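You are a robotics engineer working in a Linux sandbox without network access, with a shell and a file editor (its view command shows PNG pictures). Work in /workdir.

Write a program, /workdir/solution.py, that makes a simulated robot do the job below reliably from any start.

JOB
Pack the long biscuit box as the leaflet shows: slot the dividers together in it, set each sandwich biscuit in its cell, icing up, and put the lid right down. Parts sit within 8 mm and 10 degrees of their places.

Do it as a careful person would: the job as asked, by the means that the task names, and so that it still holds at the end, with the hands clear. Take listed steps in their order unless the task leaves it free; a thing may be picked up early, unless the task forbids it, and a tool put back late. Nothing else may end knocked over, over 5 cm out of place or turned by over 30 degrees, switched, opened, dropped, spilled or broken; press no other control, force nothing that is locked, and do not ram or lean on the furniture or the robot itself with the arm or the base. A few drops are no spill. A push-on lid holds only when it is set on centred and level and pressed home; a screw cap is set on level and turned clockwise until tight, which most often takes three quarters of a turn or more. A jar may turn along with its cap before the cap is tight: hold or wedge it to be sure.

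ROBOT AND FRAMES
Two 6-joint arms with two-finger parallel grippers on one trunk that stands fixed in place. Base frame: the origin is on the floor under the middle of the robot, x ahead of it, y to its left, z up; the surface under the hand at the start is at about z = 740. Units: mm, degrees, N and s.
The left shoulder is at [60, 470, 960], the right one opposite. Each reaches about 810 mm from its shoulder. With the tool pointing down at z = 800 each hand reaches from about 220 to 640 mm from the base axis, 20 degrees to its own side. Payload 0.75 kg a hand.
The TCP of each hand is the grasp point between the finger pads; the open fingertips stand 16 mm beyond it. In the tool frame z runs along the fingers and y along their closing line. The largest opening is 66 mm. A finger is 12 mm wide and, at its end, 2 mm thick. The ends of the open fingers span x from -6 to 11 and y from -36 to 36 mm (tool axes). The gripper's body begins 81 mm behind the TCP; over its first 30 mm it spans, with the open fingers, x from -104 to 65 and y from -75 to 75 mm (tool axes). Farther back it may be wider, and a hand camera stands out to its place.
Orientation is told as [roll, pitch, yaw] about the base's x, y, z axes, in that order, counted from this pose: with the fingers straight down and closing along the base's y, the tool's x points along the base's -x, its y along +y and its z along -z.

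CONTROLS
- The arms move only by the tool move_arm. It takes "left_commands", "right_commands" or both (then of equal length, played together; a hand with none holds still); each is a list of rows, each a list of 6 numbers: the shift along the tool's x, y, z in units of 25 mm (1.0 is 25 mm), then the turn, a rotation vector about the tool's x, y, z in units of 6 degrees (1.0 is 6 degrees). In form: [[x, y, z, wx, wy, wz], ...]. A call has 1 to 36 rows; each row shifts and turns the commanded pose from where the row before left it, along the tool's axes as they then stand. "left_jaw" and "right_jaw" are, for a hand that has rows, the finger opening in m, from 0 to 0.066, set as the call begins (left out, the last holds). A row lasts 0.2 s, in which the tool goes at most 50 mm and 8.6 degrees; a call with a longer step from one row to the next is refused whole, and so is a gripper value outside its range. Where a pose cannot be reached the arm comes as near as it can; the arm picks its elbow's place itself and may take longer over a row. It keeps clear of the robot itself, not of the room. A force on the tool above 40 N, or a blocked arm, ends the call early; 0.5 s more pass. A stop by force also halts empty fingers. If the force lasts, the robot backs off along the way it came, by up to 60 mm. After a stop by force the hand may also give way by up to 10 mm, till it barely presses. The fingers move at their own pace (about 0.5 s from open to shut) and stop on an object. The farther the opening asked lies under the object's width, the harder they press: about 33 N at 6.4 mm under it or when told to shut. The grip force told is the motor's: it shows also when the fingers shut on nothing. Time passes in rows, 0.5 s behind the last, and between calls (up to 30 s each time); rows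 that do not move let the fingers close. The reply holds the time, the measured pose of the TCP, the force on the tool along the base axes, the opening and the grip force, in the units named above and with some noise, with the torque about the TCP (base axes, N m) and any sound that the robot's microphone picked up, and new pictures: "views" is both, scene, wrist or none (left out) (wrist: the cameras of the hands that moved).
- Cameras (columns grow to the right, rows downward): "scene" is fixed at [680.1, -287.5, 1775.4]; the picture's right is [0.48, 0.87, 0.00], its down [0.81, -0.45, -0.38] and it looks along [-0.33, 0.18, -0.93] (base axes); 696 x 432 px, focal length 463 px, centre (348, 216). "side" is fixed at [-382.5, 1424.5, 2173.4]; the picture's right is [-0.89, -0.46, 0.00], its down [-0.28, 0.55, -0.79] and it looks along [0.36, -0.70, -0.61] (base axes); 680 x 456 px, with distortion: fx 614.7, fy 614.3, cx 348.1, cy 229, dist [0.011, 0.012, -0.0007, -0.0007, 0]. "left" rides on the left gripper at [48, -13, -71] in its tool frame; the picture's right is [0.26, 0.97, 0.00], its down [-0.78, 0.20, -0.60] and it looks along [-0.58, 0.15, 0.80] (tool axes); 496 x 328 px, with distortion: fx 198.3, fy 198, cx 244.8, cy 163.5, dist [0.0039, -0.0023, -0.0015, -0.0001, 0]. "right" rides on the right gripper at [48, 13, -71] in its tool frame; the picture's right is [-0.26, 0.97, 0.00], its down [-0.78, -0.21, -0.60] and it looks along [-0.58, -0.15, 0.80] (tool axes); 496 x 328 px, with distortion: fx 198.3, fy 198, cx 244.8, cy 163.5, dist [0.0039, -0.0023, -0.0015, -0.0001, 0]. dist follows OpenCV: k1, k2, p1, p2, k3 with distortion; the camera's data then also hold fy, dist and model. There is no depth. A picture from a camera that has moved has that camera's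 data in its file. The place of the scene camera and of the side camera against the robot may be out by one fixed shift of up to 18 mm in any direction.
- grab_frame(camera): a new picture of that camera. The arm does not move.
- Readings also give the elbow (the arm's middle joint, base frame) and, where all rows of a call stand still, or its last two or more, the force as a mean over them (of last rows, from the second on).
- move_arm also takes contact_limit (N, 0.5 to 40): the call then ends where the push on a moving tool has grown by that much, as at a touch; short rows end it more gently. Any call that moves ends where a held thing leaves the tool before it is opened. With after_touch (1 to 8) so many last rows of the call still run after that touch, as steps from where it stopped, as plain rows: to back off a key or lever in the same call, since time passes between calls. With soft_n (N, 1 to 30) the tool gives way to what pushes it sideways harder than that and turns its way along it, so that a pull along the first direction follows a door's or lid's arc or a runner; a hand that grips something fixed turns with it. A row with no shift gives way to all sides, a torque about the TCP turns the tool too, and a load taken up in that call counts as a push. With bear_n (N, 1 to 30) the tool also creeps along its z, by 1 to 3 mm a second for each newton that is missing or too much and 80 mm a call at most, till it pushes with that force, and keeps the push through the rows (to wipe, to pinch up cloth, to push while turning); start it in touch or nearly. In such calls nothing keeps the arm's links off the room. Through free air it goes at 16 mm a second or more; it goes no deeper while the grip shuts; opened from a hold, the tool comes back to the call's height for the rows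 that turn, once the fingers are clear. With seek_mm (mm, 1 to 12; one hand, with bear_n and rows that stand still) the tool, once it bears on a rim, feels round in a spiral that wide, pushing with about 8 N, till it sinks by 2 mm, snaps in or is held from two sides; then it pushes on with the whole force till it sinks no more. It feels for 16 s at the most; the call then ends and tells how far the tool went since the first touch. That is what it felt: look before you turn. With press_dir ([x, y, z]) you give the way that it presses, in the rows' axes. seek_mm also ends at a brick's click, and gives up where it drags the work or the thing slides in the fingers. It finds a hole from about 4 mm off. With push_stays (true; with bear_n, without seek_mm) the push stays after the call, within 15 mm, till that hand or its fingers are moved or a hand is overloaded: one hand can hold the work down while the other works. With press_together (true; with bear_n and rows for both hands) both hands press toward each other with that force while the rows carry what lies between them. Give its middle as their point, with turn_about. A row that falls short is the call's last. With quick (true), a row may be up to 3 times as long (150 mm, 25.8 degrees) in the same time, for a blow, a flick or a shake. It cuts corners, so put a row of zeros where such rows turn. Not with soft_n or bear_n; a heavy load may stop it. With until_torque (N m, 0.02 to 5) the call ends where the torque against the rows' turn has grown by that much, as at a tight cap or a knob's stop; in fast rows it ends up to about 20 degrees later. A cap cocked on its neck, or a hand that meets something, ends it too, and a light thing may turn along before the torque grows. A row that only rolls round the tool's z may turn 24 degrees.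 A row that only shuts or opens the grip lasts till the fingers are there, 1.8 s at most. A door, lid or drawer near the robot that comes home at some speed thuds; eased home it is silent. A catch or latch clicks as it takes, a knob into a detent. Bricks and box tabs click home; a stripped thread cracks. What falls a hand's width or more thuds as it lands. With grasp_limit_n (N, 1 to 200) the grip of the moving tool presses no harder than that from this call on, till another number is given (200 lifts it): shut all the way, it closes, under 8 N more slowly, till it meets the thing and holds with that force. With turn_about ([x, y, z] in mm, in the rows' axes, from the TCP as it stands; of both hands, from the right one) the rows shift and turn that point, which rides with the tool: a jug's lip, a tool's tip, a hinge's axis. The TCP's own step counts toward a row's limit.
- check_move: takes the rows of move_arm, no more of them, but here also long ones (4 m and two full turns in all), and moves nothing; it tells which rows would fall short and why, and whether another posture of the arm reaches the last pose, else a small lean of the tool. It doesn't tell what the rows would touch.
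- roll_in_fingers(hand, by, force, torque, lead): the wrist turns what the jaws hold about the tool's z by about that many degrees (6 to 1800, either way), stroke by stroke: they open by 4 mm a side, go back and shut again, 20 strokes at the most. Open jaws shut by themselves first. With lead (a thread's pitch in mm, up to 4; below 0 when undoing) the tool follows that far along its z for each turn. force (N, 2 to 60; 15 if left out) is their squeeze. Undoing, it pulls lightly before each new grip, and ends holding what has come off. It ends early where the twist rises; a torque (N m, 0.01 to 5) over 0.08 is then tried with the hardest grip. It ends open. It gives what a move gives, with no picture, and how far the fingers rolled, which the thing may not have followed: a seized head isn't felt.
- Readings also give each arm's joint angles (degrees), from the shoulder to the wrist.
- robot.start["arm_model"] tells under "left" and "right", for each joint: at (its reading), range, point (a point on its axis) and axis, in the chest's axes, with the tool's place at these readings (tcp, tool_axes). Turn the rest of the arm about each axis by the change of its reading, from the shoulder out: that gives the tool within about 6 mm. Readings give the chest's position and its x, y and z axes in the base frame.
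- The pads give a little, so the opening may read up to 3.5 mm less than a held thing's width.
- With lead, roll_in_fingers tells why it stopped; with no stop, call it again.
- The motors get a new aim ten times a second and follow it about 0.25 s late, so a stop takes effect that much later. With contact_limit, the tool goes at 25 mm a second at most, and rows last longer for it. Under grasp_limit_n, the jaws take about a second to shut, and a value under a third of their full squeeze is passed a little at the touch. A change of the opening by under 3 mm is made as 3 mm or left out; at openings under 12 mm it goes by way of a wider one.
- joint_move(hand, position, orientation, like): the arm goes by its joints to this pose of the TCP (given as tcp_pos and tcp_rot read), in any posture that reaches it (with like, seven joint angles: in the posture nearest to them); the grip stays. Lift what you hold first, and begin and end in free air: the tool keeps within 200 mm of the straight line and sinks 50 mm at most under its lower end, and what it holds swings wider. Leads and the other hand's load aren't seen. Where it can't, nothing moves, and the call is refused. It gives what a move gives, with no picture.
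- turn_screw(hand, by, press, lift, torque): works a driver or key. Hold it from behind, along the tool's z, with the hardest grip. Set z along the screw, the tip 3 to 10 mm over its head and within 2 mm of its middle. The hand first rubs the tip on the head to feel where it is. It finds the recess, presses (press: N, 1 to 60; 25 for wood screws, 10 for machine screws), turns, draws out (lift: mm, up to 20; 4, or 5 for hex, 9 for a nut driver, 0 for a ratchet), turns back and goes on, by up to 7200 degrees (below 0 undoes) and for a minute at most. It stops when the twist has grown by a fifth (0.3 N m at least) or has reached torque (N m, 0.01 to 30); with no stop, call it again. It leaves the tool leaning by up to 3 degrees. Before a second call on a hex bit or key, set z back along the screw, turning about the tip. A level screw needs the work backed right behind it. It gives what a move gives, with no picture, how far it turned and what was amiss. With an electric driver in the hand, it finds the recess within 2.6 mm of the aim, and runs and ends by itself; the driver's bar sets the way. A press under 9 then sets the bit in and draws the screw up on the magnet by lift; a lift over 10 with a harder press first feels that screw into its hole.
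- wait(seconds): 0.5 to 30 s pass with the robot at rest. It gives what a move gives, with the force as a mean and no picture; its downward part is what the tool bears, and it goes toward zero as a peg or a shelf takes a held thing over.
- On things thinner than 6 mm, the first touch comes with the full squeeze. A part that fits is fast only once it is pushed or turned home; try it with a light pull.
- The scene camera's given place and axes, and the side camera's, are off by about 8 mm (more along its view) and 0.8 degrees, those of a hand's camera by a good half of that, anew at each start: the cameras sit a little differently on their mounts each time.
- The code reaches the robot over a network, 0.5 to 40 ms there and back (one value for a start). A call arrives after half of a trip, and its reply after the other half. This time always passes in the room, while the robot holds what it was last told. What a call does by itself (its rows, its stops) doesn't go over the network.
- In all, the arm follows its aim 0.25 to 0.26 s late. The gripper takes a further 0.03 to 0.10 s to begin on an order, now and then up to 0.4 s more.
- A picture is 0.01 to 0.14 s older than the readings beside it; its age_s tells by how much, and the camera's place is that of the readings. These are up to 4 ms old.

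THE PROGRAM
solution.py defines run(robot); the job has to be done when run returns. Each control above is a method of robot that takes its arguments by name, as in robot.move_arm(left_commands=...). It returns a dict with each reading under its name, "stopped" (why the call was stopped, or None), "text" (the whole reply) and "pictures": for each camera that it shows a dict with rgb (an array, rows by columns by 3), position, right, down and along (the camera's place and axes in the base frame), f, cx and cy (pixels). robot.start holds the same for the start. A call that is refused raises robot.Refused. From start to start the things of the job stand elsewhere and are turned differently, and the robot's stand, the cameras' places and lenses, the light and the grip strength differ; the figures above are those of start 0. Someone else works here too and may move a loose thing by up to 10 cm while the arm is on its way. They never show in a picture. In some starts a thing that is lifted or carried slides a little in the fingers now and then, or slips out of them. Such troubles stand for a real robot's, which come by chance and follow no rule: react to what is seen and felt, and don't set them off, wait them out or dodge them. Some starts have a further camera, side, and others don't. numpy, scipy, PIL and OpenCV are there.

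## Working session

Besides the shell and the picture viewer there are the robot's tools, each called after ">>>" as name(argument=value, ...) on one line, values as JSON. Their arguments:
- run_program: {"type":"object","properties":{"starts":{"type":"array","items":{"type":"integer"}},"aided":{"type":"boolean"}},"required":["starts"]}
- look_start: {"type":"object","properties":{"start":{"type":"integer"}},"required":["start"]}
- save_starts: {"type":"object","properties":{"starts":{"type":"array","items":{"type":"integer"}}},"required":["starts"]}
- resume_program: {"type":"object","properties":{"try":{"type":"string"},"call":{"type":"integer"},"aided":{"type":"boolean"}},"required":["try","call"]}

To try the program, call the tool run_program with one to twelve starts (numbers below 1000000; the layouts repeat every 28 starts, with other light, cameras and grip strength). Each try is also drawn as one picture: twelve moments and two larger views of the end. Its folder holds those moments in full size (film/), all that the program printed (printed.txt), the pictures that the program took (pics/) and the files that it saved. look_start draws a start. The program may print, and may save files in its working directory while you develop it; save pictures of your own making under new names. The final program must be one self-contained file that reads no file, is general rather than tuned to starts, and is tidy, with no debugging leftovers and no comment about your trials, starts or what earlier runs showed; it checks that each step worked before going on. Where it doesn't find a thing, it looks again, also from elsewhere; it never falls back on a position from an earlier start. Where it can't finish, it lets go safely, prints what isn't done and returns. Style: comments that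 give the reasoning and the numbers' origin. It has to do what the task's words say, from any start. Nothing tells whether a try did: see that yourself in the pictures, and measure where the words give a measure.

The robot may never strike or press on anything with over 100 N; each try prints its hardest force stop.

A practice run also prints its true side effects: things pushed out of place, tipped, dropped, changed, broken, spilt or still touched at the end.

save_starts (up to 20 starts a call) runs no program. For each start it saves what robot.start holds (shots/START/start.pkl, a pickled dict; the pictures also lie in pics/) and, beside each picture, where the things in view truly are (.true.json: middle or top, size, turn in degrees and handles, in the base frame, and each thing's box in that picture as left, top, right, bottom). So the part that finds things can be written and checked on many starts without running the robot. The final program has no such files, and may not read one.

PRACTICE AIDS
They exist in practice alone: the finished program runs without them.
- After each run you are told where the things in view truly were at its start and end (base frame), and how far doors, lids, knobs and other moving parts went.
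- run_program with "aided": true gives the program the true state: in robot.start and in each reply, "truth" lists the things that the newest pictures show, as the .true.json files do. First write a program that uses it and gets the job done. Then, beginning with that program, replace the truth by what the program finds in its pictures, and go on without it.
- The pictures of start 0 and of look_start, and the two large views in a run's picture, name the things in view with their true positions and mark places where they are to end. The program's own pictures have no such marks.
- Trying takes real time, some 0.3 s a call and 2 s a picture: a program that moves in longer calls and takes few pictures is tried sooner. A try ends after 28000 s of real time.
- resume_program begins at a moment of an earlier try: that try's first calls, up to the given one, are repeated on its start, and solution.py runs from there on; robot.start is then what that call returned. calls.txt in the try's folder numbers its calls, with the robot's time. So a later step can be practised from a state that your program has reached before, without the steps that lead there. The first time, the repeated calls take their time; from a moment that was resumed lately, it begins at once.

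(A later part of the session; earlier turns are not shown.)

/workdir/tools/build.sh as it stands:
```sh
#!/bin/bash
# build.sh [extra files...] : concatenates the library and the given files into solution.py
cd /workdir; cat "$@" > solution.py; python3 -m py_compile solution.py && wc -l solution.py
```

>>> run_program(starts=[128,129,130,131,132,133,134,135,136,137,138,139])

```text
start 128: the program ran to its end; ended at 931 s after 524 calls; force stops 0; side effects: none; picture: runs/059_start128/film.png
truly, at the start (base frame, mm): long biscuit box middle [429.0, -136.0, 757.0], turned -94.0 degrees; long divider middle [416.0, -474.0, 759.0], turned -83.0 degrees; short divider middle [535.0, -383.0, 759.0], turned 7.0 degrees; short divider middle [542.0, -433.0, 759.0], turned 7.0 degrees; short divider middle [548.0, -482.0, 759.0], turned 7.0 degrees; short divider middle [554.0, -532.0, 759.0], turned 7.0 degrees; heart sandwich biscuit middle [472.0, 80.0, 754.0], turned -79.0 degrees; flower sandwich biscuit middle [383.0, 197.0, 754.0], turned -79.0 degrees; round sandwich biscuit middle [589.0, 169.0, 754.0], turned -79.0 degrees; heart sandwich biscuit middle [448.0, 209.0, 754.0], turned -79.0 degrees; flower sandwich biscuit middle [537.0, 92.0, 754.0], turned -79.0 degrees; flower sandwich biscuit middle [395.0, 132.0, 754.0], turned -79.0 degrees; heart sandwich biscuit middle [512.0, 222.0, 754.0], turned -79.0 degrees; round sandwich biscuit middle [602.0, 104.0, 754.0], turned -79.0 degrees; flower sandwich biscuit middle [460.0, 144.0, 754.0], turned -79.0 degrees; heart sandwich biscuit middle [407.0, 67.0, 754.0], turned -79.0 degrees
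truly, at the end (base frame, mm): long biscuit box middle [431.0, -132.0, 757.0], turned -93.0 degrees; long divider middle [432.0, -131.0, 757.0], turned 87.0 degrees; short divider middle [433.0, -105.0, 757.0], turned -3.0 degrees; short divider middle [427.0, -209.0, 757.0], turned -4.0 degrees; short divider middle [430.0, -157.0, 757.0], turned -6.0 degrees; short divider middle [437.0, -54.0, 757.0], turned -8.0 degrees; heart sandwich biscuit middle [407.0, -79.0, 754.0], turned -95.0 degrees; flower sandwich biscuit middle [452.0, -237.0, 754.0], turned -93.0 degrees; round sandwich biscuit middle [455.0, -136.0, 754.0], turned -93.0 degrees; heart sandwich biscuit middle [399.0, -231.0, 754.0], turned -92.0 degrees; flower sandwich biscuit middle [462.0, -84.0, 754.0], turned -94.0 degrees; flower sandwich biscuit middle [401.0, -182.0, 754.0], turned -92.0 degrees; heart sandwich biscuit middle [452.0, -186.0, 754.0], turned -94.0 degrees; round sandwich biscuit middle [404.0, -132.0, 754.0], turned -93.0 degrees; flower sandwich biscuit middle [412.0, -29.0, 754.0], turned -96.0 degrees; heart sandwich biscuit middle [463.0, -31.0, 754.0], turned -92.0 degrees
Trouble: the right arm can't reach [476.  69. 807.].
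The box is packed and its lid is down.

start 129: the program ran to its end; ended at 221 s after 126 calls; force stops 0; side effects: none; picture: runs/059_start129/film.png
truly, at the start (base frame, mm): long biscuit box middle [430.0, 6.0, 757.0], turned -93.0 degrees; long divider middle [359.0, -345.0, 759.0], turned -105.0 degrees; short divider middle [520.0, -248.0, 759.0], turned -8.0 degrees; short divider middle [513.0, -298.0, 759.0], turned -8.0 degrees; short divider middle [506.0, -347.0, 759.0], turned -8.0 degrees; short divider middle [500.0, -397.0, 759.0], turned -8.0 degrees; heart sandwich biscuit middle [440.0, 224.0, 754.0], turned -97.0 degrees; flower sandwich biscuit middle [389.0, 362.0, 754.0], turned -97.0 degrees; round sandwich biscuit middle [578.0, 274.0, 754.0], turned -97.0 degrees; heart sandwich biscuit middle [455.0, 355.0, 754.0], turned -97.0 degrees; flower sandwich biscuit middle [505.0, 216.0, 754.0], turned -97.0 degrees; flower sandwich biscuit middle [382.0, 297.0, 754.0], turned -97.0 degrees; heart sandwich biscuit middle [520.0, 347.0, 754.0], turned -97.0 degrees; round sandwich biscuit middle [571.0, 208.0, 754.0], turned -97.0 degrees; flower sandwich biscuit middle [447.0, 289.0, 754.0], turned -97.0 degrees; heart sandwich biscuit middle [374.0, 231.0, 754.0], turned -97.0 degrees
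truly, at the end (base frame, mm): long biscuit box middle [417.0, -8.0, 757.0], turned -92.0 degrees; long divider middle [417.0, -8.0, 757.0], turned -92.0 degrees; short divider middle [520.0, -248.0, 759.0], turned -8.0 degrees; short divider middle [519.0, -296.0, 768.0], turned -7.0 degrees; short divider middle [507.0, -347.0, 759.0], turned -8.0 degrees; short divider middle [500.0, -397.0, 759.0], turned -8.0 degrees; heart sandwich biscuit middle [440.0, 224.0, 754.0], turned -97.0 degrees; flower sandwich biscuit middle [389.0, 362.0, 754.0], turned -97.0 degrees; round sandwich biscuit middle [578.0, 274.0, 754.0], turned -97.0 degrees; heart sandwich biscuit middle [455.0, 355.0, 754.0], turned -97.0 degrees; flower sandwich biscuit middle [505.0, 216.0, 754.0], turned -97.0 degrees; flower sandwich biscuit middle [382.0, 297.0, 754.0], turned -97.0 degrees; heart sandwich biscuit middle [520.0, 347.0, 754.0], turned -97.0 degrees; round sandwich biscuit middle [571.0, 208.0, 754.0], turned -97.0 degrees; flower sandwich biscuit middle [447.0, 289.0, 754.0], turned -97.0 degrees; heart sandwich biscuit middle [374.0, 231.0, 754.0], turned -97.0 degrees
Trouble: the right arm can't reach [394.  77. 799.].
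Trouble: the right arm can't reach [394.  78. 799.].
Trouble: the right arm can't reach [395.  77. 799.].
Trouble: the right arm can't reach [395.  77. 799.].
Trouble: the short divider doesn't show in the fingers.
Trouble: the right arm can't reach [402.  73. 783.].
Not done. Still to be packed: short divider, short divider, short divider, short divider, heart, flower, round biscuit, heart, flower, flower, heart, round biscuit, flower, heart, lid.

start 130: the program ran to its end; ended at 181 s after 107 calls; force stops 0; side effects: none; picture: runs/059_start130/film.png
truly, at the start (base frame, mm): long biscuit box middle [438.0, -24.0, 757.0], turned -91.0 degrees; long divider middle [365.0, -400.0, 759.0], turned -107.0 degrees; short divider middle [541.0, -317.0, 759.0], turned -6.0 degrees; short divider middle [535.0, -367.0, 759.0], turned -6.0 degrees; short divider middle [530.0, -417.0, 759.0], turned -6.0 degrees; short divider middle [524.0, -466.0, 759.0], turned -6.0 degrees; heart sandwich biscuit middle [441.0, 181.0, 754.0], turned -92.0 degrees; flower sandwich biscuit middle [381.0, 315.0, 754.0], turned -92.0 degrees; round sandwich biscuit middle [576.0, 242.0, 754.0], turned -92.0 degrees; heart sandwich biscuit middle [446.0, 313.0, 754.0], turned -92.0 degrees; flower sandwich biscuit middle [507.0, 178.0, 754.0], turned -92.0 degrees; flower sandwich biscuit middle [378.0, 249.0, 754.0], turned -92.0 degrees; heart sandwich biscuit middle [512.0, 310.0, 754.0], turned -92.0 degrees; round sandwich biscuit middle [573.0, 176.0, 754.0], turned -92.0 degrees; flower sandwich biscuit middle [444.0, 247.0, 754.0], turned -92.0 degrees; heart sandwich biscuit middle [375.0, 184.0, 754.0], turned -92.0 degrees
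truly, at the end (base frame, mm): long biscuit box middle [441.0, -20.0, 757.0], turned -92.0 degrees; long divider middle [441.0, -19.0, 757.0], turned -92.0 degrees; short divider middle [547.0, -314.0, 768.0], turned -7.0 degrees; short divider middle [536.0, -367.0, 759.0], turned -7.0 degrees; short divider middle [530.0, -417.0, 759.0], turned -7.0 degrees; short divider middle [524.0, -467.0, 759.0], turned -7.0 degrees; heart sandwich biscuit middle [441.0, 181.0, 754.0], turned -92.0 degrees; flower sandwich biscuit middle [381.0, 315.0, 754.0], turned -92.0 degrees; round sandwich biscuit middle [576.0, 242.0, 754.0], turned -92.0 degrees; heart sandwich biscuit middle [446.0, 313.0, 754.0], turned -92.0 degrees; flower sandwich biscuit middle [507.0, 178.0, 754.0], turned -92.0 degrees; flower sandwich biscuit middle [378.0, 249.0, 754.0], turned -92.0 degrees; heart sandwich biscuit middle [512.0, 310.0, 754.0], turned -92.0 degrees; round sandwich biscuit middle [573.0, 176.0, 754.0], turned -92.0 degrees; flower sandwich biscuit middle [444.0, 247.0, 754.0], turned -92.0 degrees; heart sandwich biscuit middle [375.0, 184.0, 754.0], turned -92.0 degrees
Trouble: the short divider doesn't show in the fingers.
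Trouble: the short divider doesn't show in the fingers.
Trouble: the right arm can't reach [420.  68. 797.].
Trouble: the right arm can't reach [420.  68. 797.].
Trouble: the right arm can't reach [420.  67. 797.].
Trouble: the right arm can't reach [420.  67. 796.].
Not done. Still to be packed: short divider, short divider, short divider, short divider, heart, flower, round biscuit, heart, flower, flower, heart, round biscuit, flower, heart, lid.

start 131: the program ran to its end; ended at 888 s after 478 calls; force stops 0; side effects: none; picture: runs/059_start131/film.png
truly, at the start (base frame, mm): long biscuit box middle [332.0, -125.0, 757.0], turned -90.0 degrees; long divider middle [260.0, -418.0, 759.0], turned 62.0 degrees; short divider middle [425.0, -389.0, 759.0], turned -13.0 degrees; short divider middle [413.0, -438.0, 759.0], turned -13.0 degrees; short divider middle [402.0, -486.0, 759.0], turned -13.0 degrees; short divider middle [390.0, -535.0, 759.0], turned -13.0 degrees; heart sandwich biscuit middle [348.0, 102.0, 754.0], turned -85.0 degrees; flower sandwich biscuit middle [271.0, 227.0, 754.0], turned -85.0 degrees; round sandwich biscuit middle [474.0, 179.0, 754.0], turned -85.0 degrees; heart sandwich biscuit middle [336.0, 233.0, 754.0], turned -85.0 degrees; flower sandwich biscuit middle [414.0, 108.0, 754.0], turned -85.0 degrees; flower sandwich biscuit middle [277.0, 161.0, 754.0], turned -85.0 degrees; heart sandwich biscuit middle [402.0, 239.0, 754.0], turned -85.0 degrees; round sandwich biscuit middle [480.0, 114.0, 754.0], turned -85.0 degrees; flower sandwich biscuit middle [342.0, 167.0, 754.0], turned -85.0 degrees; heart sandwich biscuit middle [283.0, 96.0, 754.0], turned -85.0 degrees
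truly, at the end (base frame, mm): long biscuit box middle [332.0, -121.0, 757.0], turned -90.0 degrees; long divider middle [331.0, -120.0, 757.0], turned -90.0 degrees; short divider middle [331.0, -199.0, 757.0], turned 0.0 degrees; short divider middle [331.0, -147.0, 757.0], turned -1.0 degrees; short divider middle [331.0, -95.0, 757.0], turned 0.0 degrees; short divider middle [332.0, -43.0, 757.0], turned -3.0 degrees; heart sandwich biscuit middle [303.0, -223.0, 754.0], turned -90.0 degrees; flower sandwich biscuit middle [303.0, -172.0, 754.0], turned -90.0 degrees; round sandwich biscuit middle [307.0, -119.0, 754.0], turned -91.0 degrees; heart sandwich biscuit middle [305.0, -68.0, 754.0], turned -90.0 degrees; flower sandwich biscuit middle [358.0, -69.0, 754.0], turned -91.0 degrees; flower sandwich biscuit middle [356.0, -223.0, 754.0], turned -90.0 degrees; heart sandwich biscuit middle [356.0, -174.0, 754.0], turned -92.0 degrees; round sandwich biscuit middle [358.0, -120.0, 754.0], turned -90.0 degrees; flower sandwich biscuit middle [306.0, -19.0, 754.0], turned -92.0 degrees; heart sandwich biscuit middle [358.0, -18.0, 754.0], turned -89.0 degrees
The box is packed and its lid is down.

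start 132: the program ran to its end; ended at 811 s after 455 calls; force stops 0; side effects: none; picture: runs/059_start132/film.png
truly, at the start (base frame, mm): long biscuit box middle [390.0, -104.0, 757.0], turned -82.0 degrees; long divider middle [357.0, -459.0, 759.0], turned -70.0 degrees; short divider middle [453.0, -344.0, 759.0], turned 20.0 degrees; short divider middle [470.0, -391.0, 759.0], turned 20.0 degrees; short divider middle [487.0, -438.0, 759.0], turned 20.0 degrees; short divider middle [504.0, -485.0, 759.0], turned 20.0 degrees; heart sandwich biscuit middle [388.0, 106.0, 754.0], turned -93.0 degrees; flower sandwich biscuit middle [329.0, 241.0, 754.0], turned -93.0 degrees; round sandwich biscuit middle [523.0, 166.0, 754.0], turned -93.0 degrees; heart sandwich biscuit middle [395.0, 238.0, 754.0], turned -93.0 degrees; flower sandwich biscuit middle [454.0, 103.0, 754.0], turned -93.0 degrees; flower sandwich biscuit middle [326.0, 175.0, 754.0], turned -93.0 degrees; heart sandwich biscuit middle [461.0, 235.0, 754.0], turned -93.0 degrees; round sandwich biscuit middle [520.0, 100.0, 754.0], turned -93.0 degrees; flower sandwich biscuit middle [391.0, 172.0, 754.0], turned -93.0 degrees; heart sandwich biscuit middle [322.0, 109.0, 754.0], turned -93.0 degrees
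truly, at the end (base frame, mm): long biscuit box middle [394.0, -98.0, 757.0], turned -82.0 degrees; long divider middle [394.0, -97.0, 757.0], turned 98.0 degrees; short divider middle [398.0, -123.0, 757.0], turned 7.0 degrees; short divider middle [406.0, -174.0, 757.0], turned 7.0 degrees; short divider middle [391.0, -72.0, 757.0], turned 8.0 degrees; short divider middle [383.0, -20.0, 757.0], turned 9.0 degrees; heart sandwich biscuit middle [426.0, -145.0, 754.0], turned -80.0 degrees; flower sandwich biscuit middle [434.0, -197.0, 754.0], turned -82.0 degrees; round sandwich biscuit middle [422.0, -95.0, 754.0], turned -81.0 degrees; heart sandwich biscuit middle [382.0, -203.0, 754.0], turned -82.0 degrees; flower sandwich biscuit middle [412.0, -42.0, 754.0], turned -82.0 degrees; flower sandwich biscuit middle [353.0, 0.0, 754.0], turned -82.0 degrees; heart sandwich biscuit middle [359.0, -49.0, 754.0], turned -83.0 degrees; round sandwich biscuit middle [368.0, -100.0, 754.0], turned -82.0 degrees; flower sandwich biscuit middle [376.0, -150.0, 754.0], turned -82.0 degrees; heart sandwich biscuit middle [405.0, 10.0, 754.0], turned -81.0 degrees
Trouble: the flower isn't where it was.
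The box is packed and its lid is down.

start 133: the program ran to its end; ended at 895 s after 496 calls; force stops 0; side effects: none; picture: runs/059_start133/film.png
truly, at the start (base frame, mm): long biscuit box middle [440.0, -85.0, 757.0], turned -89.0 degrees; long divider middle [418.0, -381.0, 759.0], turned -91.0 degrees; short divider middle [550.0, -309.0, 759.0], turned -1.0 degrees; short divider middle [549.0, -359.0, 759.0], turned -1.0 degrees; short divider middle [548.0, -409.0, 759.0], turned -1.0 degrees; short divider middle [546.0, -459.0, 759.0], turned -1.0 degrees; heart sandwich biscuit middle [445.0, 165.0, 754.0], turned -81.0 degrees; flower sandwich biscuit middle [359.0, 285.0, 754.0], turned -81.0 degrees; round sandwich biscuit middle [565.0, 250.0, 754.0], turned -81.0 degrees; heart sandwich biscuit middle [425.0, 295.0, 754.0], turned -81.0 degrees; flower sandwich biscuit middle [510.0, 174.0, 754.0], turned -81.0 degrees; flower sandwich biscuit middle [369.0, 220.0, 754.0], turned -81.0 degrees; heart sandwich biscuit middle [490.0, 305.0, 754.0], turned -81.0 degrees; round sandwich biscuit middle [575.0, 184.0, 754.0], turned -81.0 degrees; flower sandwich biscuit middle [435.0, 230.0, 754.0], turned -81.0 degrees; heart sandwich biscuit middle [379.0, 155.0, 754.0], turned -81.0 degrees
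truly, at the end (base frame, mm): long biscuit box middle [441.0, -78.0, 757.0], turned -89.0 degrees; long divider middle [442.0, -77.0, 757.0], turned -89.0 degrees; short divider middle [443.0, -155.0, 757.0], turned 1.0 degrees; short divider middle [442.0, -103.0, 757.0], turned 1.0 degrees; short divider middle [442.0, -51.0, 757.0], turned 0.0 degrees; short divider middle [441.0, 0.0, 757.0], turned 0.0 degrees; heart sandwich biscuit middle [412.0, -25.0, 754.0], turned -90.0 degrees; flower sandwich biscuit middle [470.0, -179.0, 754.0], turned -89.0 degrees; round sandwich biscuit middle [469.0, -77.0, 754.0], turned -97.0 degrees; heart sandwich biscuit middle [467.0, -129.0, 754.0], turned -90.0 degrees; flower sandwich biscuit middle [416.0, -131.0, 754.0], turned -88.0 degrees; flower sandwich biscuit middle [413.0, 25.0, 754.0], turned -89.0 degrees; heart sandwich biscuit middle [465.0, 27.0, 754.0], turned -88.0 degrees; round sandwich biscuit middle [417.0, -78.0, 754.0], turned -97.0 degrees; flower sandwich biscuit middle [466.0, -25.0, 754.0], turned -89.0 degrees; heart sandwich biscuit middle [416.0, -182.0, 754.0], turned -90.0 degrees
The box is packed and its lid is down.

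start 134: the program ran to its end; ended at 787 s after 444 calls; force stops 0; side effects: none; picture: runs/059_start134/film.png
truly, at the start (base frame, mm): long biscuit box middle [360.0, -50.0, 757.0], turned -93.0 degrees; long divider middle [368.0, -363.0, 759.0], turned -88.0 degrees; short divider middle [495.0, -283.0, 759.0], turned 2.0 degrees; short divider middle [497.0, -333.0, 759.0], turned 2.0 degrees; short divider middle [499.0, -383.0, 759.0], turned 2.0 degrees; short divider middle [501.0, -433.0, 759.0], turned 2.0 degrees; heart sandwich biscuit middle [398.0, 181.0, 754.0], turned -91.0 degrees; flower sandwich biscuit middle [335.0, 314.0, 754.0], turned -91.0 degrees; round sandwich biscuit middle [531.0, 243.0, 754.0], turned -91.0 degrees; heart sandwich biscuit middle [401.0, 313.0, 754.0], turned -91.0 degrees; flower sandwich biscuit middle [464.0, 179.0, 754.0], turned -91.0 degrees; flower sandwich biscuit middle [333.0, 248.0, 754.0], turned -91.0 degrees; heart sandwich biscuit middle [467.0, 311.0, 754.0], turned -91.0 degrees; round sandwich biscuit middle [530.0, 177.0, 754.0], turned -91.0 degrees; flower sandwich biscuit middle [399.0, 247.0, 754.0], turned -91.0 degrees; heart sandwich biscuit middle [332.0, 182.0, 754.0], turned -91.0 degrees
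truly, at the end (base frame, mm): long biscuit box middle [363.0, -43.0, 757.0], turned -92.0 degrees; long divider middle [363.0, -43.0, 757.0], turned -92.0 degrees; short divider middle [360.0, -121.0, 757.0], turned -3.0 degrees; short divider middle [362.0, -69.0, 757.0], turned -3.0 degrees; short divider middle [364.0, -17.0, 757.0], turned 1.0 degrees; short divider middle [366.0, 35.0, 757.0], turned -3.0 degrees; heart sandwich biscuit middle [338.0, 10.0, 754.0], turned -94.0 degrees; flower sandwich biscuit middle [384.0, -147.0, 754.0], turned -92.0 degrees; round sandwich biscuit middle [389.0, -42.0, 754.0], turned -92.0 degrees; heart sandwich biscuit middle [391.0, 61.0, 754.0], turned -93.0 degrees; flower sandwich biscuit middle [334.0, -93.0, 754.0], turned -93.0 degrees; flower sandwich biscuit middle [388.0, 9.0, 754.0], turned -93.0 degrees; heart sandwich biscuit middle [385.0, -94.0, 754.0], turned -93.0 degrees; round sandwich biscuit middle [335.0, -39.0, 754.0], turned -93.0 degrees; flower sandwich biscuit middle [340.0, 60.0, 754.0], turned -92.0 degrees; heart sandwich biscuit middle [333.0, -147.0, 754.0], turned -93.0 degrees
The box is packed and its lid is down.

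start 135: the program ran to its end; ended at 953 s after 522 calls; force stops 0; side effects: none; picture: runs/059_start135/film.png
truly, at the start (base frame, mm): long biscuit box middle [426.0, -170.0, 757.0], turned -100.0 degrees; long divider middle [373.0, -557.0, 759.0], turned -97.0 degrees; short divider middle [528.0, -403.0, 759.0], turned 7.0 degrees; short divider middle [534.0, -453.0, 759.0], turned 7.0 degrees; short divider middle [540.0, -503.0, 759.0], turned 7.0 degrees; short divider middle [546.0, -552.0, 759.0], turned 7.0 degrees; heart sandwich biscuit middle [427.0, 63.0, 754.0], turned -94.0 degrees; flower sandwich biscuit middle [371.0, 200.0, 754.0], turned -94.0 degrees; round sandwich biscuit middle [563.0, 120.0, 754.0], turned -94.0 degrees; heart sandwich biscuit middle [437.0, 195.0, 754.0], turned -94.0 degrees; flower sandwich biscuit middle [493.0, 59.0, 754.0], turned -94.0 degrees; flower sandwich biscuit middle [366.0, 134.0, 754.0], turned -94.0 degrees; heart sandwich biscuit middle [502.0, 190.0, 754.0], turned -94.0 degrees; round sandwich biscuit middle [559.0, 54.0, 754.0], turned -94.0 degrees; flower sandwich biscuit middle [432.0, 129.0, 754.0], turned -94.0 degrees; heart sandwich biscuit middle [361.0, 68.0, 754.0], turned -94.0 degrees
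truly, at the end (base frame, mm): long biscuit box middle [423.0, -185.0, 757.0], turned -99.0 degrees; long divider middle [423.0, -185.0, 757.0], turned 81.0 degrees; short divider middle [410.0, -261.0, 757.0], turned -9.0 degrees; short divider middle [419.0, -210.0, 757.0], turned -9.0 degrees; short divider middle [436.0, -107.0, 757.0], turned -11.0 degrees; short divider middle [427.0, -159.0, 757.0], turned -9.0 degrees; heart sandwich biscuit middle [437.0, -242.0, 754.0], turned -100.0 degrees; flower sandwich biscuit middle [430.0, -290.0, 754.0], turned -99.0 degrees; round sandwich biscuit middle [449.0, -188.0, 754.0], turned -100.0 degrees; heart sandwich biscuit middle [378.0, -283.0, 754.0], turned -98.0 degrees; flower sandwich biscuit middle [388.0, -231.0, 754.0], turned -99.0 degrees; flower sandwich biscuit middle [458.0, -136.0, 754.0], turned -98.0 degrees; heart sandwich biscuit middle [405.0, -129.0, 754.0], turned -101.0 degrees; round sandwich biscuit middle [397.0, -179.0, 754.0], turned -100.0 degrees; flower sandwich biscuit middle [414.0, -79.0, 754.0], turned -99.0 degrees; heart sandwich biscuit middle [464.0, -88.0, 754.0], turned -97.0 degrees
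Trouble: the flower isn't where it was.
The box is packed and its lid is down.

start 136: the program ran to its end; ended at 895 s after 499 calls; force stops 0; side effects: none; picture: runs/059_start136/film.png
truly, at the start (base frame, mm): long biscuit box middle [428.0, -60.0, 757.0], turned -79.0 degrees; long divider middle [377.0, -368.0, 759.0], turned -96.0 degrees; short divider middle [515.0, -308.0, 759.0], turned -6.0 degrees; short divider middle [509.0, -358.0, 759.0], turned -6.0 degrees; short divider middle [504.0, -407.0, 759.0], turned -6.0 degrees; short divider middle [498.0, -457.0, 759.0], turned -6.0 degrees; heart sandwich biscuit middle [468.0, 159.0, 754.0], turned -89.0 degrees; flower sandwich biscuit middle [400.0, 290.0, 754.0], turned -89.0 degrees; round sandwich biscuit middle [599.0, 226.0, 754.0], turned -89.0 degrees; heart sandwich biscuit middle [466.0, 291.0, 754.0], turned -89.0 degrees; flower sandwich biscuit middle [534.0, 159.0, 754.0], turned -89.0 degrees; flower sandwich biscuit middle [401.0, 224.0, 754.0], turned -89.0 degrees; heart sandwich biscuit middle [532.0, 291.0, 754.0], turned -89.0 degrees; round sandwich biscuit middle [600.0, 160.0, 754.0], turned -89.0 degrees; flower sandwich biscuit middle [467.0, 224.0, 754.0], turned -89.0 degrees; heart sandwich biscuit middle [402.0, 158.0, 754.0], turned -89.0 degrees
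truly, at the end (base frame, mm): long biscuit box middle [433.0, -53.0, 757.0], turned -79.0 degrees; long divider middle [434.0, -52.0, 757.0], turned -79.0 degrees; short divider middle [448.0, -128.0, 757.0], turned 10.0 degrees; short divider middle [420.0, 24.0, 757.0], turned 11.0 degrees; short divider middle [439.0, -78.0, 757.0], turned 10.0 degrees; short divider middle [429.0, -26.0, 757.0], turned 10.0 degrees; heart sandwich biscuit middle [395.0, -7.0, 754.0], turned -79.0 degrees; flower sandwich biscuit middle [448.0, 4.0, 754.0], turned -79.0 degrees; round sandwich biscuit middle [461.0, -49.0, 754.0], turned -76.0 degrees; heart sandwich biscuit middle [438.0, 54.0, 754.0], turned -80.0 degrees; flower sandwich biscuit middle [417.0, -108.0, 754.0], turned -79.0 degrees; flower sandwich biscuit middle [387.0, 43.0, 754.0], turned -79.0 degrees; heart sandwich biscuit middle [470.0, -99.0, 754.0], turned -80.0 degrees; round sandwich biscuit middle [408.0, -57.0, 754.0], turned -79.0 degrees; flower sandwich biscuit middle [478.0, -148.0, 754.0], turned -78.0 degrees; heart sandwich biscuit middle [424.0, -159.0, 754.0], turned -80.0 degrees
Trouble: the flower has slipped out of the fingers.
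The box is packed and its lid is down.

start 137: the program ran to its end; ended at 793 s after 452 calls; force stops 0; side effects: none; picture: runs/059_start137/film.png
truly, at the start (base frame, mm): long biscuit box middle [357.0, -115.0, 757.0], turned -94.0 degrees; long divider middle [366.0, -447.0, 759.0], turned 105.0 degrees; short divider middle [504.0, -373.0, 759.0], turned 2.0 degrees; short divider middle [506.0, -423.0, 759.0], turned 2.0 degrees; short divider middle [508.0, -473.0, 759.0], turned 2.0 degrees; short divider middle [510.0, -523.0, 759.0], turned 2.0 degrees; heart sandwich biscuit middle [399.0, 127.0, 754.0], turned -93.0 degrees; flower sandwich biscuit middle [340.0, 262.0, 754.0], turned -93.0 degrees; round sandwich biscuit middle [534.0, 187.0, 754.0], turned -93.0 degrees; heart sandwich biscuit middle [406.0, 259.0, 754.0], turned -93.0 degrees; flower sandwich biscuit middle [465.0, 124.0, 754.0], turned -93.0 degrees; flower sandwich biscuit middle [336.0, 197.0, 754.0], turned -93.0 degrees; heart sandwich biscuit middle [472.0, 256.0, 754.0], turned -93.0 degrees; round sandwich biscuit middle [531.0, 121.0, 754.0], turned -93.0 degrees; flower sandwich biscuit middle [402.0, 193.0, 754.0], turned -93.0 degrees; heart sandwich biscuit middle [333.0, 131.0, 754.0], turned -93.0 degrees
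truly, at the end (base frame, mm): long biscuit box middle [362.0, -107.0, 757.0], turned -94.0 degrees; long divider middle [361.0, -106.0, 757.0], turned -94.0 degrees; short divider middle [356.0, -184.0, 757.0], turned -3.0 degrees; short divider middle [363.0, -80.0, 757.0], turned -4.0 degrees; short divider middle [367.0, -28.0, 757.0], turned -4.0 degrees; short divider middle [360.0, -132.0, 757.0], turned -5.0 degrees; heart sandwich biscuit middle [329.0, -206.0, 754.0], turned -95.0 degrees; flower sandwich biscuit middle [379.0, -212.0, 754.0], turned -94.0 degrees; round sandwich biscuit middle [388.0, -109.0, 754.0], turned -95.0 degrees; heart sandwich biscuit middle [390.0, -6.0, 754.0], turned -94.0 degrees; flower sandwich biscuit middle [389.0, -58.0, 754.0], turned -94.0 degrees; flower sandwich biscuit middle [343.0, -4.0, 754.0], turned -95.0 degrees; heart sandwich biscuit middle [338.0, -53.0, 754.0], turned -94.0 degrees; round sandwich biscuit middle [337.0, -104.0, 754.0], turned -94.0 degrees; flower sandwich biscuit middle [332.0, -157.0, 754.0], turned -94.0 degrees; heart sandwich biscuit middle [381.0, -157.0, 754.0], turned -90.0 degrees
The box is packed and its lid is down.

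start 138: the program ran to its end; ended at 913 s after 495 calls; force stops 0; side effects: none; picture: runs/059_start138/film.png
truly, at the start (base frame, mm): long biscuit box middle [411.0, -118.0, 757.0], turned -109.0 degrees; long divider middle [400.0, -470.0, 759.0], turned 89.0 degrees; short divider middle [548.0, -374.0, 759.0], turned -4.0 degrees; short divider middle [544.0, -424.0, 759.0], turned -4.0 degrees; short divider middle [541.0, -474.0, 759.0], turned -4.0 degrees; short divider middle [537.0, -524.0, 759.0], turned -4.0 degrees; heart sandwich biscuit middle [475.0, 120.0, 754.0], turned -73.0 degrees; flower sandwich biscuit middle [374.0, 227.0, 754.0], turned -73.0 degrees; round sandwich biscuit middle [583.0, 221.0, 754.0], turned -73.0 degrees; heart sandwich biscuit middle [437.0, 246.0, 754.0], turned -73.0 degrees; flower sandwich biscuit middle [539.0, 139.0, 754.0], turned -73.0 degrees; flower sandwich biscuit middle [393.0, 164.0, 754.0], turned -73.0 degrees; heart sandwich biscuit middle [501.0, 265.0, 754.0], turned -73.0 degrees; round sandwich biscuit middle [602.0, 158.0, 754.0], turned -73.0 degrees; flower sandwich biscuit middle [456.0, 183.0, 754.0], turned -73.0 degrees; heart sandwich biscuit middle [412.0, 101.0, 754.0], turned -73.0 degrees
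truly, at the end (base frame, mm): long biscuit box middle [411.0, -112.0, 757.0], turned -109.0 degrees; long divider middle [410.0, -111.0, 757.0], turned 71.0 degrees; short divider middle [402.0, -136.0, 757.0], turned -19.0 degrees; short divider middle [385.0, -185.0, 757.0], turned -19.0 degrees; short divider middle [419.0, -87.0, 757.0], turned -19.0 degrees; short divider middle [436.0, -38.0, 757.0], turned -20.0 degrees; heart sandwich biscuit middle [401.0, -53.0, 754.0], turned -110.0 degrees; flower sandwich biscuit middle [402.0, -216.0, 754.0], turned -109.0 degrees; round sandwich biscuit middle [386.0, -103.0, 754.0], turned -110.0 degrees; heart sandwich biscuit middle [352.0, -201.0, 754.0], turned -109.0 degrees; flower sandwich biscuit middle [451.0, -70.0, 754.0], turned -110.0 degrees; flower sandwich biscuit middle [369.0, -152.0, 754.0], turned -108.0 degrees; heart sandwich biscuit middle [419.0, -169.0, 754.0], turned -111.0 degrees; round sandwich biscuit middle [436.0, -120.0, 754.0], turned -108.0 degrees; flower sandwich biscuit middle [418.0, -5.0, 754.0], turned -111.0 degrees; heart sandwich biscuit middle [467.0, -22.0, 754.0], turned -107.0 degrees
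The box is packed and its lid is down.

start 139: the program ran to its end; ended at 863 s after 477 calls; force stops 0; side effects: none; picture: runs/059_start139/film.png
truly, at the start (base frame, mm): long biscuit box middle [361.0, -107.0, 757.0], turned -93.0 degrees; long divider middle [342.0, -412.0, 759.0], turned -89.0 degrees; short divider middle [470.0, -334.0, 759.0], turned 1.0 degrees; short divider middle [471.0, -384.0, 759.0], turned 1.0 degrees; short divider middle [472.0, -434.0, 759.0], turned 1.0 degrees; short divider middle [473.0, -484.0, 759.0], turned 1.0 degrees; heart sandwich biscuit middle [385.0, 103.0, 754.0], turned -87.0 degrees; flower sandwich biscuit middle [311.0, 231.0, 754.0], turned -87.0 degrees; round sandwich biscuit middle [513.0, 176.0, 754.0], turned -87.0 degrees; heart sandwich biscuit middle [377.0, 234.0, 754.0], turned -87.0 degrees; flower sandwich biscuit middle [451.0, 106.0, 754.0], turned -87.0 degrees; flower sandwich biscuit middle [315.0, 165.0, 754.0], turned -87.0 degrees; heart sandwich biscuit middle [443.0, 238.0, 754.0], turned -87.0 degrees; round sandwich biscuit middle [517.0, 110.0, 754.0], turned -87.0 degrees; flower sandwich biscuit middle [381.0, 168.0, 754.0], turned -87.0 degrees; heart sandwich biscuit middle [319.0, 99.0, 754.0], turned -87.0 degrees
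truly, at the end (base frame, mm): long biscuit box middle [360.0, -98.0, 757.0], turned -92.0 degrees; long divider middle [360.0, -97.0, 757.0], turned -92.0 degrees; short divider middle [358.0, -175.0, 757.0], turned -3.0 degrees; short divider middle [359.0, -123.0, 757.0], turned -3.0 degrees; short divider middle [361.0, -71.0, 757.0], turned -2.0 degrees; short divider middle [363.0, -20.0, 757.0], turned -2.0 degrees; heart sandwich biscuit middle [329.0, -200.0, 754.0], turned -91.0 degrees; flower sandwich biscuit middle [382.0, -202.0, 754.0], turned -92.0 degrees; round sandwich biscuit middle [334.0, -97.0, 754.0], turned -92.0 degrees; heart sandwich biscuit middle [336.0, -42.0, 754.0], turned -94.0 degrees; flower sandwich biscuit middle [331.0, -149.0, 754.0], turned -92.0 degrees; flower sandwich biscuit middle [387.0, -45.0, 754.0], turned -92.0 degrees; heart sandwich biscuit middle [390.0, 5.0, 754.0], turned -92.0 degrees; round sandwich biscuit middle [387.0, -100.0, 754.0], turned -92.0 degrees; flower sandwich biscuit middle [338.0, 8.0, 754.0], turned -92.0 degrees; heart sandwich biscuit middle [385.0, -149.0, 754.0], turned -92.0 degrees
Trouble: the heart isn't where it was.
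The box is packed and its lid is down.
```

```bash
cd /workdir && tools/build.sh src/*.py; for r in 129 130; do echo == $r; grep -n 'shut' runs/059_start$r/log.txt | cut -c1-120; awk '/^shut/{n++} n>=2' runs/059_start$r/log.txt | grep -v '^      mv' | tail -42 | cut -c1-170; done; grep -B12 -A3 "can't reach" runs/059_start128/log.txt | cut -c1-170
```

```text
1583 solution.py
== 129
47:shut right 0.9 26.9 (200.0,) [336.4 -441.4 759.7] yaw 76.23 tilt -0.11 -0.04
101:shut right 0.9 26.9 () [422.8 -90.6 757.6] yaw 88.64 tilt 0.06 0.26
115:shut right 0.9 26.9 (200.0,) [506.7 -298.4 763.9] yaw -8.12 tilt 0.40 -35.21
   fit 48 <genexpr> short divider m18 s0.95 pic 23 [-0.01  0.02  0.25  0.01 -0.25  0.04]
   fit 49 <genexpr> short divider m18 s1.00 pic 23 [-0.04  0.02 -0.26 -0.12 -0.58  0.16]
   fit 50 locate box m223 s0.87 pic 23 
      -> box [412.9 -2.8 739.6] yaw -3.76 tilt 0.00 0.00 off [ 0.28 -0.58  0.12  1.57  0.03  3.23]
   IN BOX short divider [0.4 80.7 50.6] yaw 23.56 tilt 0.26 -0.48
TROUBLE the right arm can't reach [395.  77. 799.]
look 24 right t=172.4 open 0.9 sq 27.2 [405.6 70.2 801.3] yaw 19.14 tilt -0.32 -34.01
   fit 51 <genexpr> short divider m17 s0.94 pic 24 [-0.02 -0.01 -0.21 -0.01  0.12 -0.02]
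   fit 52 <genexpr> short divider m16 s0.94 pic 24 [-0.1  -0.05  0.41  0.09 -0.12 -0.29]
   fit 53 locate box m212 s0.78 pic 24 
   fit 54 locate box m210 s0.77 pic 24 
   fit 55 locate box m210 s0.77 pic 24 
      -> box [414.4 -5.3 739.6] yaw -2.51 tilt 0.00 0.00 off [ 0.28 -0.53  0.17  1.25  0.3   2.99]
   IN BOX short divider [0.3 78.0 43.6] yaw 21.79 tilt -0.93 0.29
look 25 right t=185.6 open 0.9 sq 26.6 [410.8 69.7 782.5] yaw -1.75 tilt -0.44 -35.53
   fit 56 <genexpr> short divider m0 s0.00 pic 25 [0. 0. 0. 0. 0. 0.]
   fit 57 <genexpr> short divider m0 s0.00 pic 25 [0. 0. 0. 0. 0. 0.]
TROUBLE the short divider doesn't show in the fingers
look 26 right t=190.0 open 0.9 sq 27.1 [406.8 68.8 808.5] yaw 20.99 tilt -0.10 -34.92
   fit 58 <genexpr> short divider m12 s0.63 pic 26 [-0.13 -0.01  0.23  0.01 -0.32  0.01]
   fit 59 <genexpr> short divider m13 s0.72 pic 26 [-0.22 -0.03  0.16 -0.05 -0.78  0.01]
   fit 60 locate box m216 s0.80 pic 26 
      -> box [417.4 -12.0 739.6] yaw -2.07 tilt 0.00 0.00 off [ 0.3  -0.04  0.31  0.   -0.21  2.82]
   IN BOX short divider [-3.7 84.3 47.2] yaw 22.63 tilt 0.15 -0.18
look 27 right t=192.0 open 0.9 sq 27.2 [408.1 62.1 807.5] yaw 20.99 tilt 0.29 -34.21
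   fit 61 <genexpr> short divider m19 s0.95 pic 27 [ 0.03  0.04 -0.09 -0.07  0.18 -0.  ]
   fit 62 <genexpr> short divider m19 s1.00 pic 27 [-0.    0.04 -0.11 -0.23 -0.03 -0.  ]
   fit 63 locate box m205 s0.77 pic 27 
   fit 64 locate box m205 s0.77 pic 27 
   fit 65 locate box m205 s0.77 pic 27 
      -> box [417.9 -10.1 739.6] yaw -2.18 tilt 0.00 0.00 off [ 0.29 -0.06  0.27 -0.01 -0.37  2.91]
   IN BOX short divider [-0.6 77.7 50.7] yaw 23.34 tilt 0.49 -0.13
look 28 right t=199.2 open 0.9 sq 27.2 [412.8 65.6 784.9] yaw -2.07 tilt -0.49 -34.78
   fit 66 <genexpr> short divider m9 s0.60 pic 28 [ 0.52 -0.03 -0.41 -0.03 -0.01 -0.01]
   fit 67 <genexpr> short divider m9 s0.69 pic 28 [ 0.78 -0.1  -1.48  0.21 -0.81  0.31]
   fit 68 locate box m207 s0.81 pic 28 
      -> box [421.3 -7.9 739.7] yaw -2.36 tilt 0.00 0.00 off [ 0.29 -0.09  0.2  -0.28 -0.7   2.99]
   IN BOX short divider [-0.2 74.4 26.2] yaw 0.14 tilt 0.05 -0.29
TROUBLE the right arm can't reach [402.  73. 783.]
look 29 right t=212.2 open 0.9 sq 26.9 [511.8 -298.9 811.7] yaw -7.17 tilt -0.79 -35.20
   fit 69 <genexpr> short divider m28 s0.97 pic 29 [-0.43  0.07  0.01 -0.1  -0.17 -0.02]
   fit 70 <genexpr> short divider m30 s1.00 pic 29 [-0.61  0.15 -0.48 -0.18 -1.31 -0.19]
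== 130
50:shut right 0.9 33.2 (200.0,) [334.1 -486.8 760.1] yaw 72.03 tilt -0.07 -0.09
103:shut right 1.2 32.5 (200.0,) [531.5 -313.2 762.7] yaw -7.19 tilt -0.08 -35.36
   IN BOX short divider [-2.3 77.7 46.4] yaw 23.37 tilt -0.27 0.49
look 22 right t=135.6 open 1.2 sq 32.4 [431.7 66.1 778.5] yaw -2.11 tilt -0.53 -35.23
   fit 45 <genexpr> short divider m0 s0.00 pic 22 [0. 0. 0. 0. 0. 0.]
   fit 46 <genexpr> short divider m0 s0.00 pic 22 [0. 0. 0. 0. 0. 0.]
TROUBLE the short divider doesn't show in the fingers
look 23 right t=139.9 open 1.2 sq 33.1 [427.2 63.9 806.6] yaw 20.87 tilt 0.03 -34.84
   fit 47 <genexpr> short divider m16 s0.89 pic 23 [ 0.22  0.01 -0.02 -0.01 -0.07  0.02]
   fit 48 <genexpr> short divider m18 s0.95 pic 23 [-0.34  0.02 -0.   -0.29 -0.93  0.04]
   fit 49 locate box m275 s0.91 pic 23 
      -> box [437.5 -11.1 739.5] yaw -3.20 tilt 0.00 0.00 off [-1.61 -1.06 -0.32  7.58  1.97  0.68]
   IN BOX short divider [-6.9 78.1 54.2] yaw 23.39 tilt 1.02 0.49
look 24 right t=141.9 open 1.2 sq 32.7 [429.9 63.0 801.7] yaw 19.69 tilt 0.06 -34.20
   fit 50 <genexpr> short divider m17 s1.00 pic 24 [-0.35 -0.    0.04 -0.05 -0.21  0.01]
   fit 51 <genexpr> short divider m17 s1.00 pic 24 [-0.56  0.03 -0.31 -0.3  -1.08  0.16]
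   fit 52 locate box m242 s0.83 pic 24 
      -> box [437.8 -11.3 739.4] yaw -3.24 tilt 0.00 0.00 off [-1.61 -1.07 -0.3   7.7   2.07  0.65]
   IN BOX short divider [-1.8 77.7 46.9] yaw 23.18 tilt 0.29 0.24
TROUBLE the right arm can't reach [420.  68. 797.]
look 25 right t=148.6 open 1.2 sq 33.8 [432.5 63.7 805.4] yaw 19.43 tilt -0.08 -34.73
   fit 53 <genexpr> short divider m17 s0.94 pic 25 [ 0.26  0.01 -0.08 -0.02 -0.03  0.02]
   fit 54 <genexpr> short divider m18 s0.90 pic 25 [ 3.37  0.32 -3.33  1.05  2.12  0.78]
   fit 55 locate box m251 s0.87 pic 25 
      -> box [437.2 -11.7 739.4] yaw -3.27 tilt 0.00 0.00 off [-1.61 -1.08 -0.29  7.73  2.15  0.61]
   IN BOX short divider [1.6 79.1 50.7] yaw 22.99 tilt 0.10 -0.42
TROUBLE the right arm can't reach [420.  68. 797.]
look 26 right t=155.5 open 1.2 sq 33.1 [430.6 62.2 803.0] yaw 19.35 tilt -0.19 -34.15
   fit 56 <genexpr> short divider m17 s0.94 pic 26 [ 0.06  0.02 -0.12  0.01  0.09  0.03]
   fit 57 <genexpr> short divider m17 s0.94 pic 26 [ 0.1   0.07 -0.6  -0.01 -0.21  0.21]
   fit 58 locate box m248 s0.85 pic 26 
      -> box [437.2 -12.2 739.4] yaw -3.24 tilt 0.00 0.00 off [-1.61 -1.08 -0.28  7.77  2.21  0.58]
   IN BOX short divider [-0.4 77.8 48.1] yaw 22.85 tilt 0.01 0.23
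TROUBLE the right arm can't reach [420.  67. 797.]
look 27 right t=162.4 open 1.2 sq 32.8 [431.6 62.2 805.3] yaw 19.46 tilt -0.26 -34.52
   fit 59 <genexpr> short divider m17 s0.94 pic 27 [ 0.05  0.   -0.1  -0.   -0.01  0.01]
   fit 60 <genexpr> short divider m17 s0.85 pic 27 [ 2.35  0.23 -2.33  0.78  1.78  0.57]
   fit 61 locate box m254 s0.87 pic 27 
      -> box [437.2 -12.0 739.3] yaw -3.21 tilt 0.00 0.00 off [-1.61 -1.09 -0.28  7.79  2.25  0.57]
   IN BOX short divider [0.7 77.9 50.9] yaw 22.89 tilt -0.02 -0.18
TROUBLE the right arm can't reach [420.  67. 796.]
look 28 right t=172.2 open 1.2 sq 33.2 [532.4 -308.5 803.8] yaw -4.42 tilt -0.88 -35.15
   fit 62 <genexpr> short divider m28 s0.93 pic 28 [-0.29  0.15  0.   -0.04 -0.02 -0.1 ]
   fit 63 <genexpr> short divider m28 s0.93 pic 28 [-0.32  0.3  -0.61  0.   -0.44 -0.24]
   fit 149 measure short divider m35 s0.57 pic 53 [ -0.54   0.43  -0.49   0.42   1.19 -11.08]
   MEASURED short divider [-0.4 0.3 -0.5] yaw 0.16 tilt 0.39 0.08
   fit 150 measure short divider m36 s0.72 pic 53 [-1.16  0.71 -0.6   2.74  0.16 -3.6 ]
   fit 151 measure short divider m28 s0.53 pic 53 [-0.4  -0.36 -0.4   3.4  -0.   -3.65]
   fit 152 measure short divider m36 s0.71 pic 53 [-1.31  0.45 -0.61  2.71  0.25  8.34]
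   fit 153 measure short divider m36 s0.71 pic 53 [ -0.97   0.94  -0.58   2.83   0.06 -15.53]
   MEASURED short divider [-1.2 0.7 -0.6] yaw -3.60 tilt 2.74 0.25
      mv r by [  9.26 191.62   0.2 ] err [ 1.33 -1.73 -1.45] str 586 sag [ 0.02 -1.29 -0.37  0.07 -0.16  0.  ]
look 54 right t=444.4 open 66.0 sq 0.1 [468.2 51.3 788.8] yaw 53.70 tilt -0.61 -20.59
   fit 154 locate heart m6 s0.08 pic 54 
   fit 155 locate heart m67 s0.93 pic 54 
      -> heart [475.8 75.5 744.0] yaw 7.79 tilt 0.00 0.00 off [-1.2  -0.33  0.11  1.23  1.74 -3.87]
TROUBLE the right arm can't reach [476.  69. 807.]
      mv r by [-148.16 -491.6   152.69] err [-0.78  0.8  -0.45] str 329 sag [ 0.02 -1.23 -0.46 -0.01 -0.09  0.09]
      mv l by [ 212.23 -220.11 -157.63] err [ 1.89  1.83 -1.16] str 506 sag [ 0.04 -1.18 -0.51 -0.02 -0.16  0.11]
look 55 left t=453.2 open 66.0 sq 0.1 [517.4 200.3 787.6] yaw -38.81 tilt 0.06 -7.11
```

```bash
cd /workdir && cat src/10_geometry.py src/20_arm.py; cat tools/zoom.py tools/multi.py
```

```text
import copy
import contextlib
import itertools

import cv2
import numpy as np
from scipy.linalg import block_diag
from scipy.spatial import ConvexHull
from scipy.spatial.transform import Rotation

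# ---------------------------------------------------------------------------------------------
# Poses are 4 x 4 matrices, lengths are in mm and angles in degrees.
# ---------------------------------------------------------------------------------------------

TABLE = 740.0


def pose(position=(0, 0, 0), rotation=None):
    T = np.eye(4)
    T[:3, 3] = position
    if rotation is not None:
        T[:3, :3] = rotation
    return T


def turn(axis, degrees):
    """A turn about the axis 'x', 'y' or 'z'."""
    c, s = np.cos(np.radians(degrees)), np.sin(np.radians(degrees))
    i, j = {"x": (1, 2), "y": (2, 0), "z": (0, 1)}[axis]
    T = np.eye(4)
    T[i, i], T[i, j], T[j, i], T[j, j] = c, -s, s, c
    return T


def shift(x=0.0, y=0.0, z=0.0):
    return pose((x, y, z))


def flat(x, y, z, yaw):
    """The pose of a thing that stands upright."""
    return shift(x, y, z) @ turn("z", yaw)


def step(v):
    """A shift v[:3] together with a rotation vector v[3:]."""
    return pose(v[:3], cv2.Rodrigues(np.radians(np.array(v[3:], float)))[0])


def about(point, T):
    """The turn T, made about a point."""
    return pose(point) @ T @ inv(pose(point))


def unstep(T):
    return np.r_[T[:3, 3], Rotation.from_matrix(T[:3, :3]).as_rotvec(degrees=True)]


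def inv(T):
    return pose(-T[:3, :3].T @ T[:3, 3], T[:3, :3].T)


def apply(T, points):
    return np.asarray(points, float) @ T[:3, :3].T + T[:3, 3]


def yaw_of(T):
    return np.degrees(np.arctan2(T[1, 0] - T[0, 1], T[0, 0] + T[1, 1]))


def tilt_of(T):
    return np.degrees(np.arccos(np.clip(T[2, 2], -1, 1)))


def wrap(angle, period=360.0):
    return (angle + period / 2) % period - period / 2


def norm(v):
    return np.linalg.norm(v, axis=-1)


def apart(A, B):
    """The distance between two poses as seen from above."""
    return norm(A[:2, 3] - B[:2, 3])


# Fingers straight down and closing along y, the hand's camera on the robot's side.
DOWN = np.diag([-1.0, 1.0, -1.0, 1.0])

# ---------------------------------------------------------------------------------------------
# The arm, from robot.start["arm_model"]: waist, shoulder, elbow and a three-axis wrist.
# ---------------------------------------------------------------------------------------------

SHOULDER = {"left": np.array([60.0, 470.0, 960.0]), "right": np.array([60.0, -470.0, 960.0])}
UPPER_ARM = np.hypot(59.55, 300.0)
ELBOW_CRANK = np.degrees(np.arctan2(59.55, 300.0))
FOREARM = 300.0
WRIST_TO_TCP = 199.8


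def forward(side, q):
    return (pose(SHOULDER[side]) @ turn("z", q[0]) @ turn("y", q[1]) @ shift(59.55, 0, 300.0)
            @ turn("y", q[2]) @ shift(z=FOREARM) @ turn("z", q[3]) @ turn("y", q[4])
            @ turn("z", q[5]) @ shift(z=WRIST_TO_TCP))


def stretch(side, T):
    """The distance from the shoulder to the wrist; the arm is straight at 606."""
    return norm(T[:3, 3] - WRIST_TO_TCP * T[:3, 2] - SHOULDER[side])


def joints(side, T):
    """The joint angles for a tool pose, elbow up; beyond reach, those of the straight arm."""
    wrist = T[:3, 3] - WRIST_TO_TCP * T[:3, 2] - SHOULDER[side]
    d = np.clip(norm(wrist), 100.0, UPPER_ARM + FOREARM - 0.01)
    waist = np.degrees(np.arctan2(wrist[1], wrist[0]))
    lean = np.degrees(np.arctan2(norm(wrist[:2]), wrist[2]))
    upper = lean - np.degrees(np.arccos((UPPER_ARM ** 2 + d * d - FOREARM ** 2) / (2 * UPPER_ARM * d)))
    fore = lean + np.degrees(np.arccos((FOREARM ** 2 + d * d - UPPER_ARM ** 2) / (2 * FOREARM * d)))
    M = (turn("z", waist) @ turn("y", fore)).T @ T
    hand = np.degrees([np.arctan2(M[1, 2], M[0, 2]), np.arccos(np.clip(M[2, 2], -1, 1)),
                       np.arctan2(M[2, 1], -M[2, 0])])
    return np.r_[waist, upper - ELBOW_CRANK, fore - upper + ELBOW_CRANK, hand]

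import sys,pickle,cv2,numpy as np
ims=[]
for arg in sys.argv[1:]:
    r,a=arg.split(':');D=pickle.load(open(f'/workdir/runs/{r}/dbg.pkl','rb'))
    im=cv2.imdecode(D['ims'][int(a)],1);g=im[...,1].astype(int)-np.maximum(im[...,0],im[...,2])>90;v,u=np.nonzero(g[30:]);cu,cv=int(np.median(u)),int(np.median(v))+45
    im=cv2.resize(im[cv-80:cv+80,cu-80:cu+80],(400,400),interpolation=cv2.INTER_CUBIC);im=(255*(im/255)**.75).astype(np.uint8)
    cv2.putText(im,r[-3:]+' '+a,(4,390),0,.6,(0,255,255),2);ims.append(im)
while len(ims)%3: ims.append(ims[0]*0)
cv2.imwrite('/workdir/v/a.png',np.vstack([np.hstack(ims[i:i+3]) for i in range(0,len(ims),3)]))
import sys,pickle,cv2,numpy as np
# multi.py cols scale run:item ... ; item = fit number or pN; suffix z crops the middle and zooms
cols=int(sys.argv[1]);sc=float(sys.argv[2]);ims=[];C={}
for arg in sys.argv[3:]:
    r,a=arg.split(':');z=a.endswith('z');a=a.rstrip('z')
    D=C.setdefault(r,pickle.load(open(f'/workdir/runs/{r}/dbg.pkl','rb')))
    if a[0]=='p':
        im=cv2.imdecode(D['looks'][int(a[1:])-1]['picture']['rgb'],1)[::-1,::-1,::-1];im=cv2.resize((255*(im/255)**.8).astype(np.uint8),(744,492),interpolation=cv2.INTER_CUBIC)
    else: im=cv2.imdecode(D['ims'][int(a)],1)
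    if z: im=cv2.resize(im[170:416,186:558],(744,492),interpolation=cv2.INTER_CUBIC)
    cv2.putText(im,r[-3:]+' '+a,(4,486),0,.6,(0,255,255),2)
    ims.append(cv2.resize(im,None,fx=sc,fy=sc,interpolation=cv2.INTER_AREA))
while len(ims)%cols: ims.append(ims[0]*0)
cv2.imwrite('/workdir/v/a.png',np.vstack([np.hstack(ims[i:i+cols]) for i in range(0,len(ims),cols)]))
```

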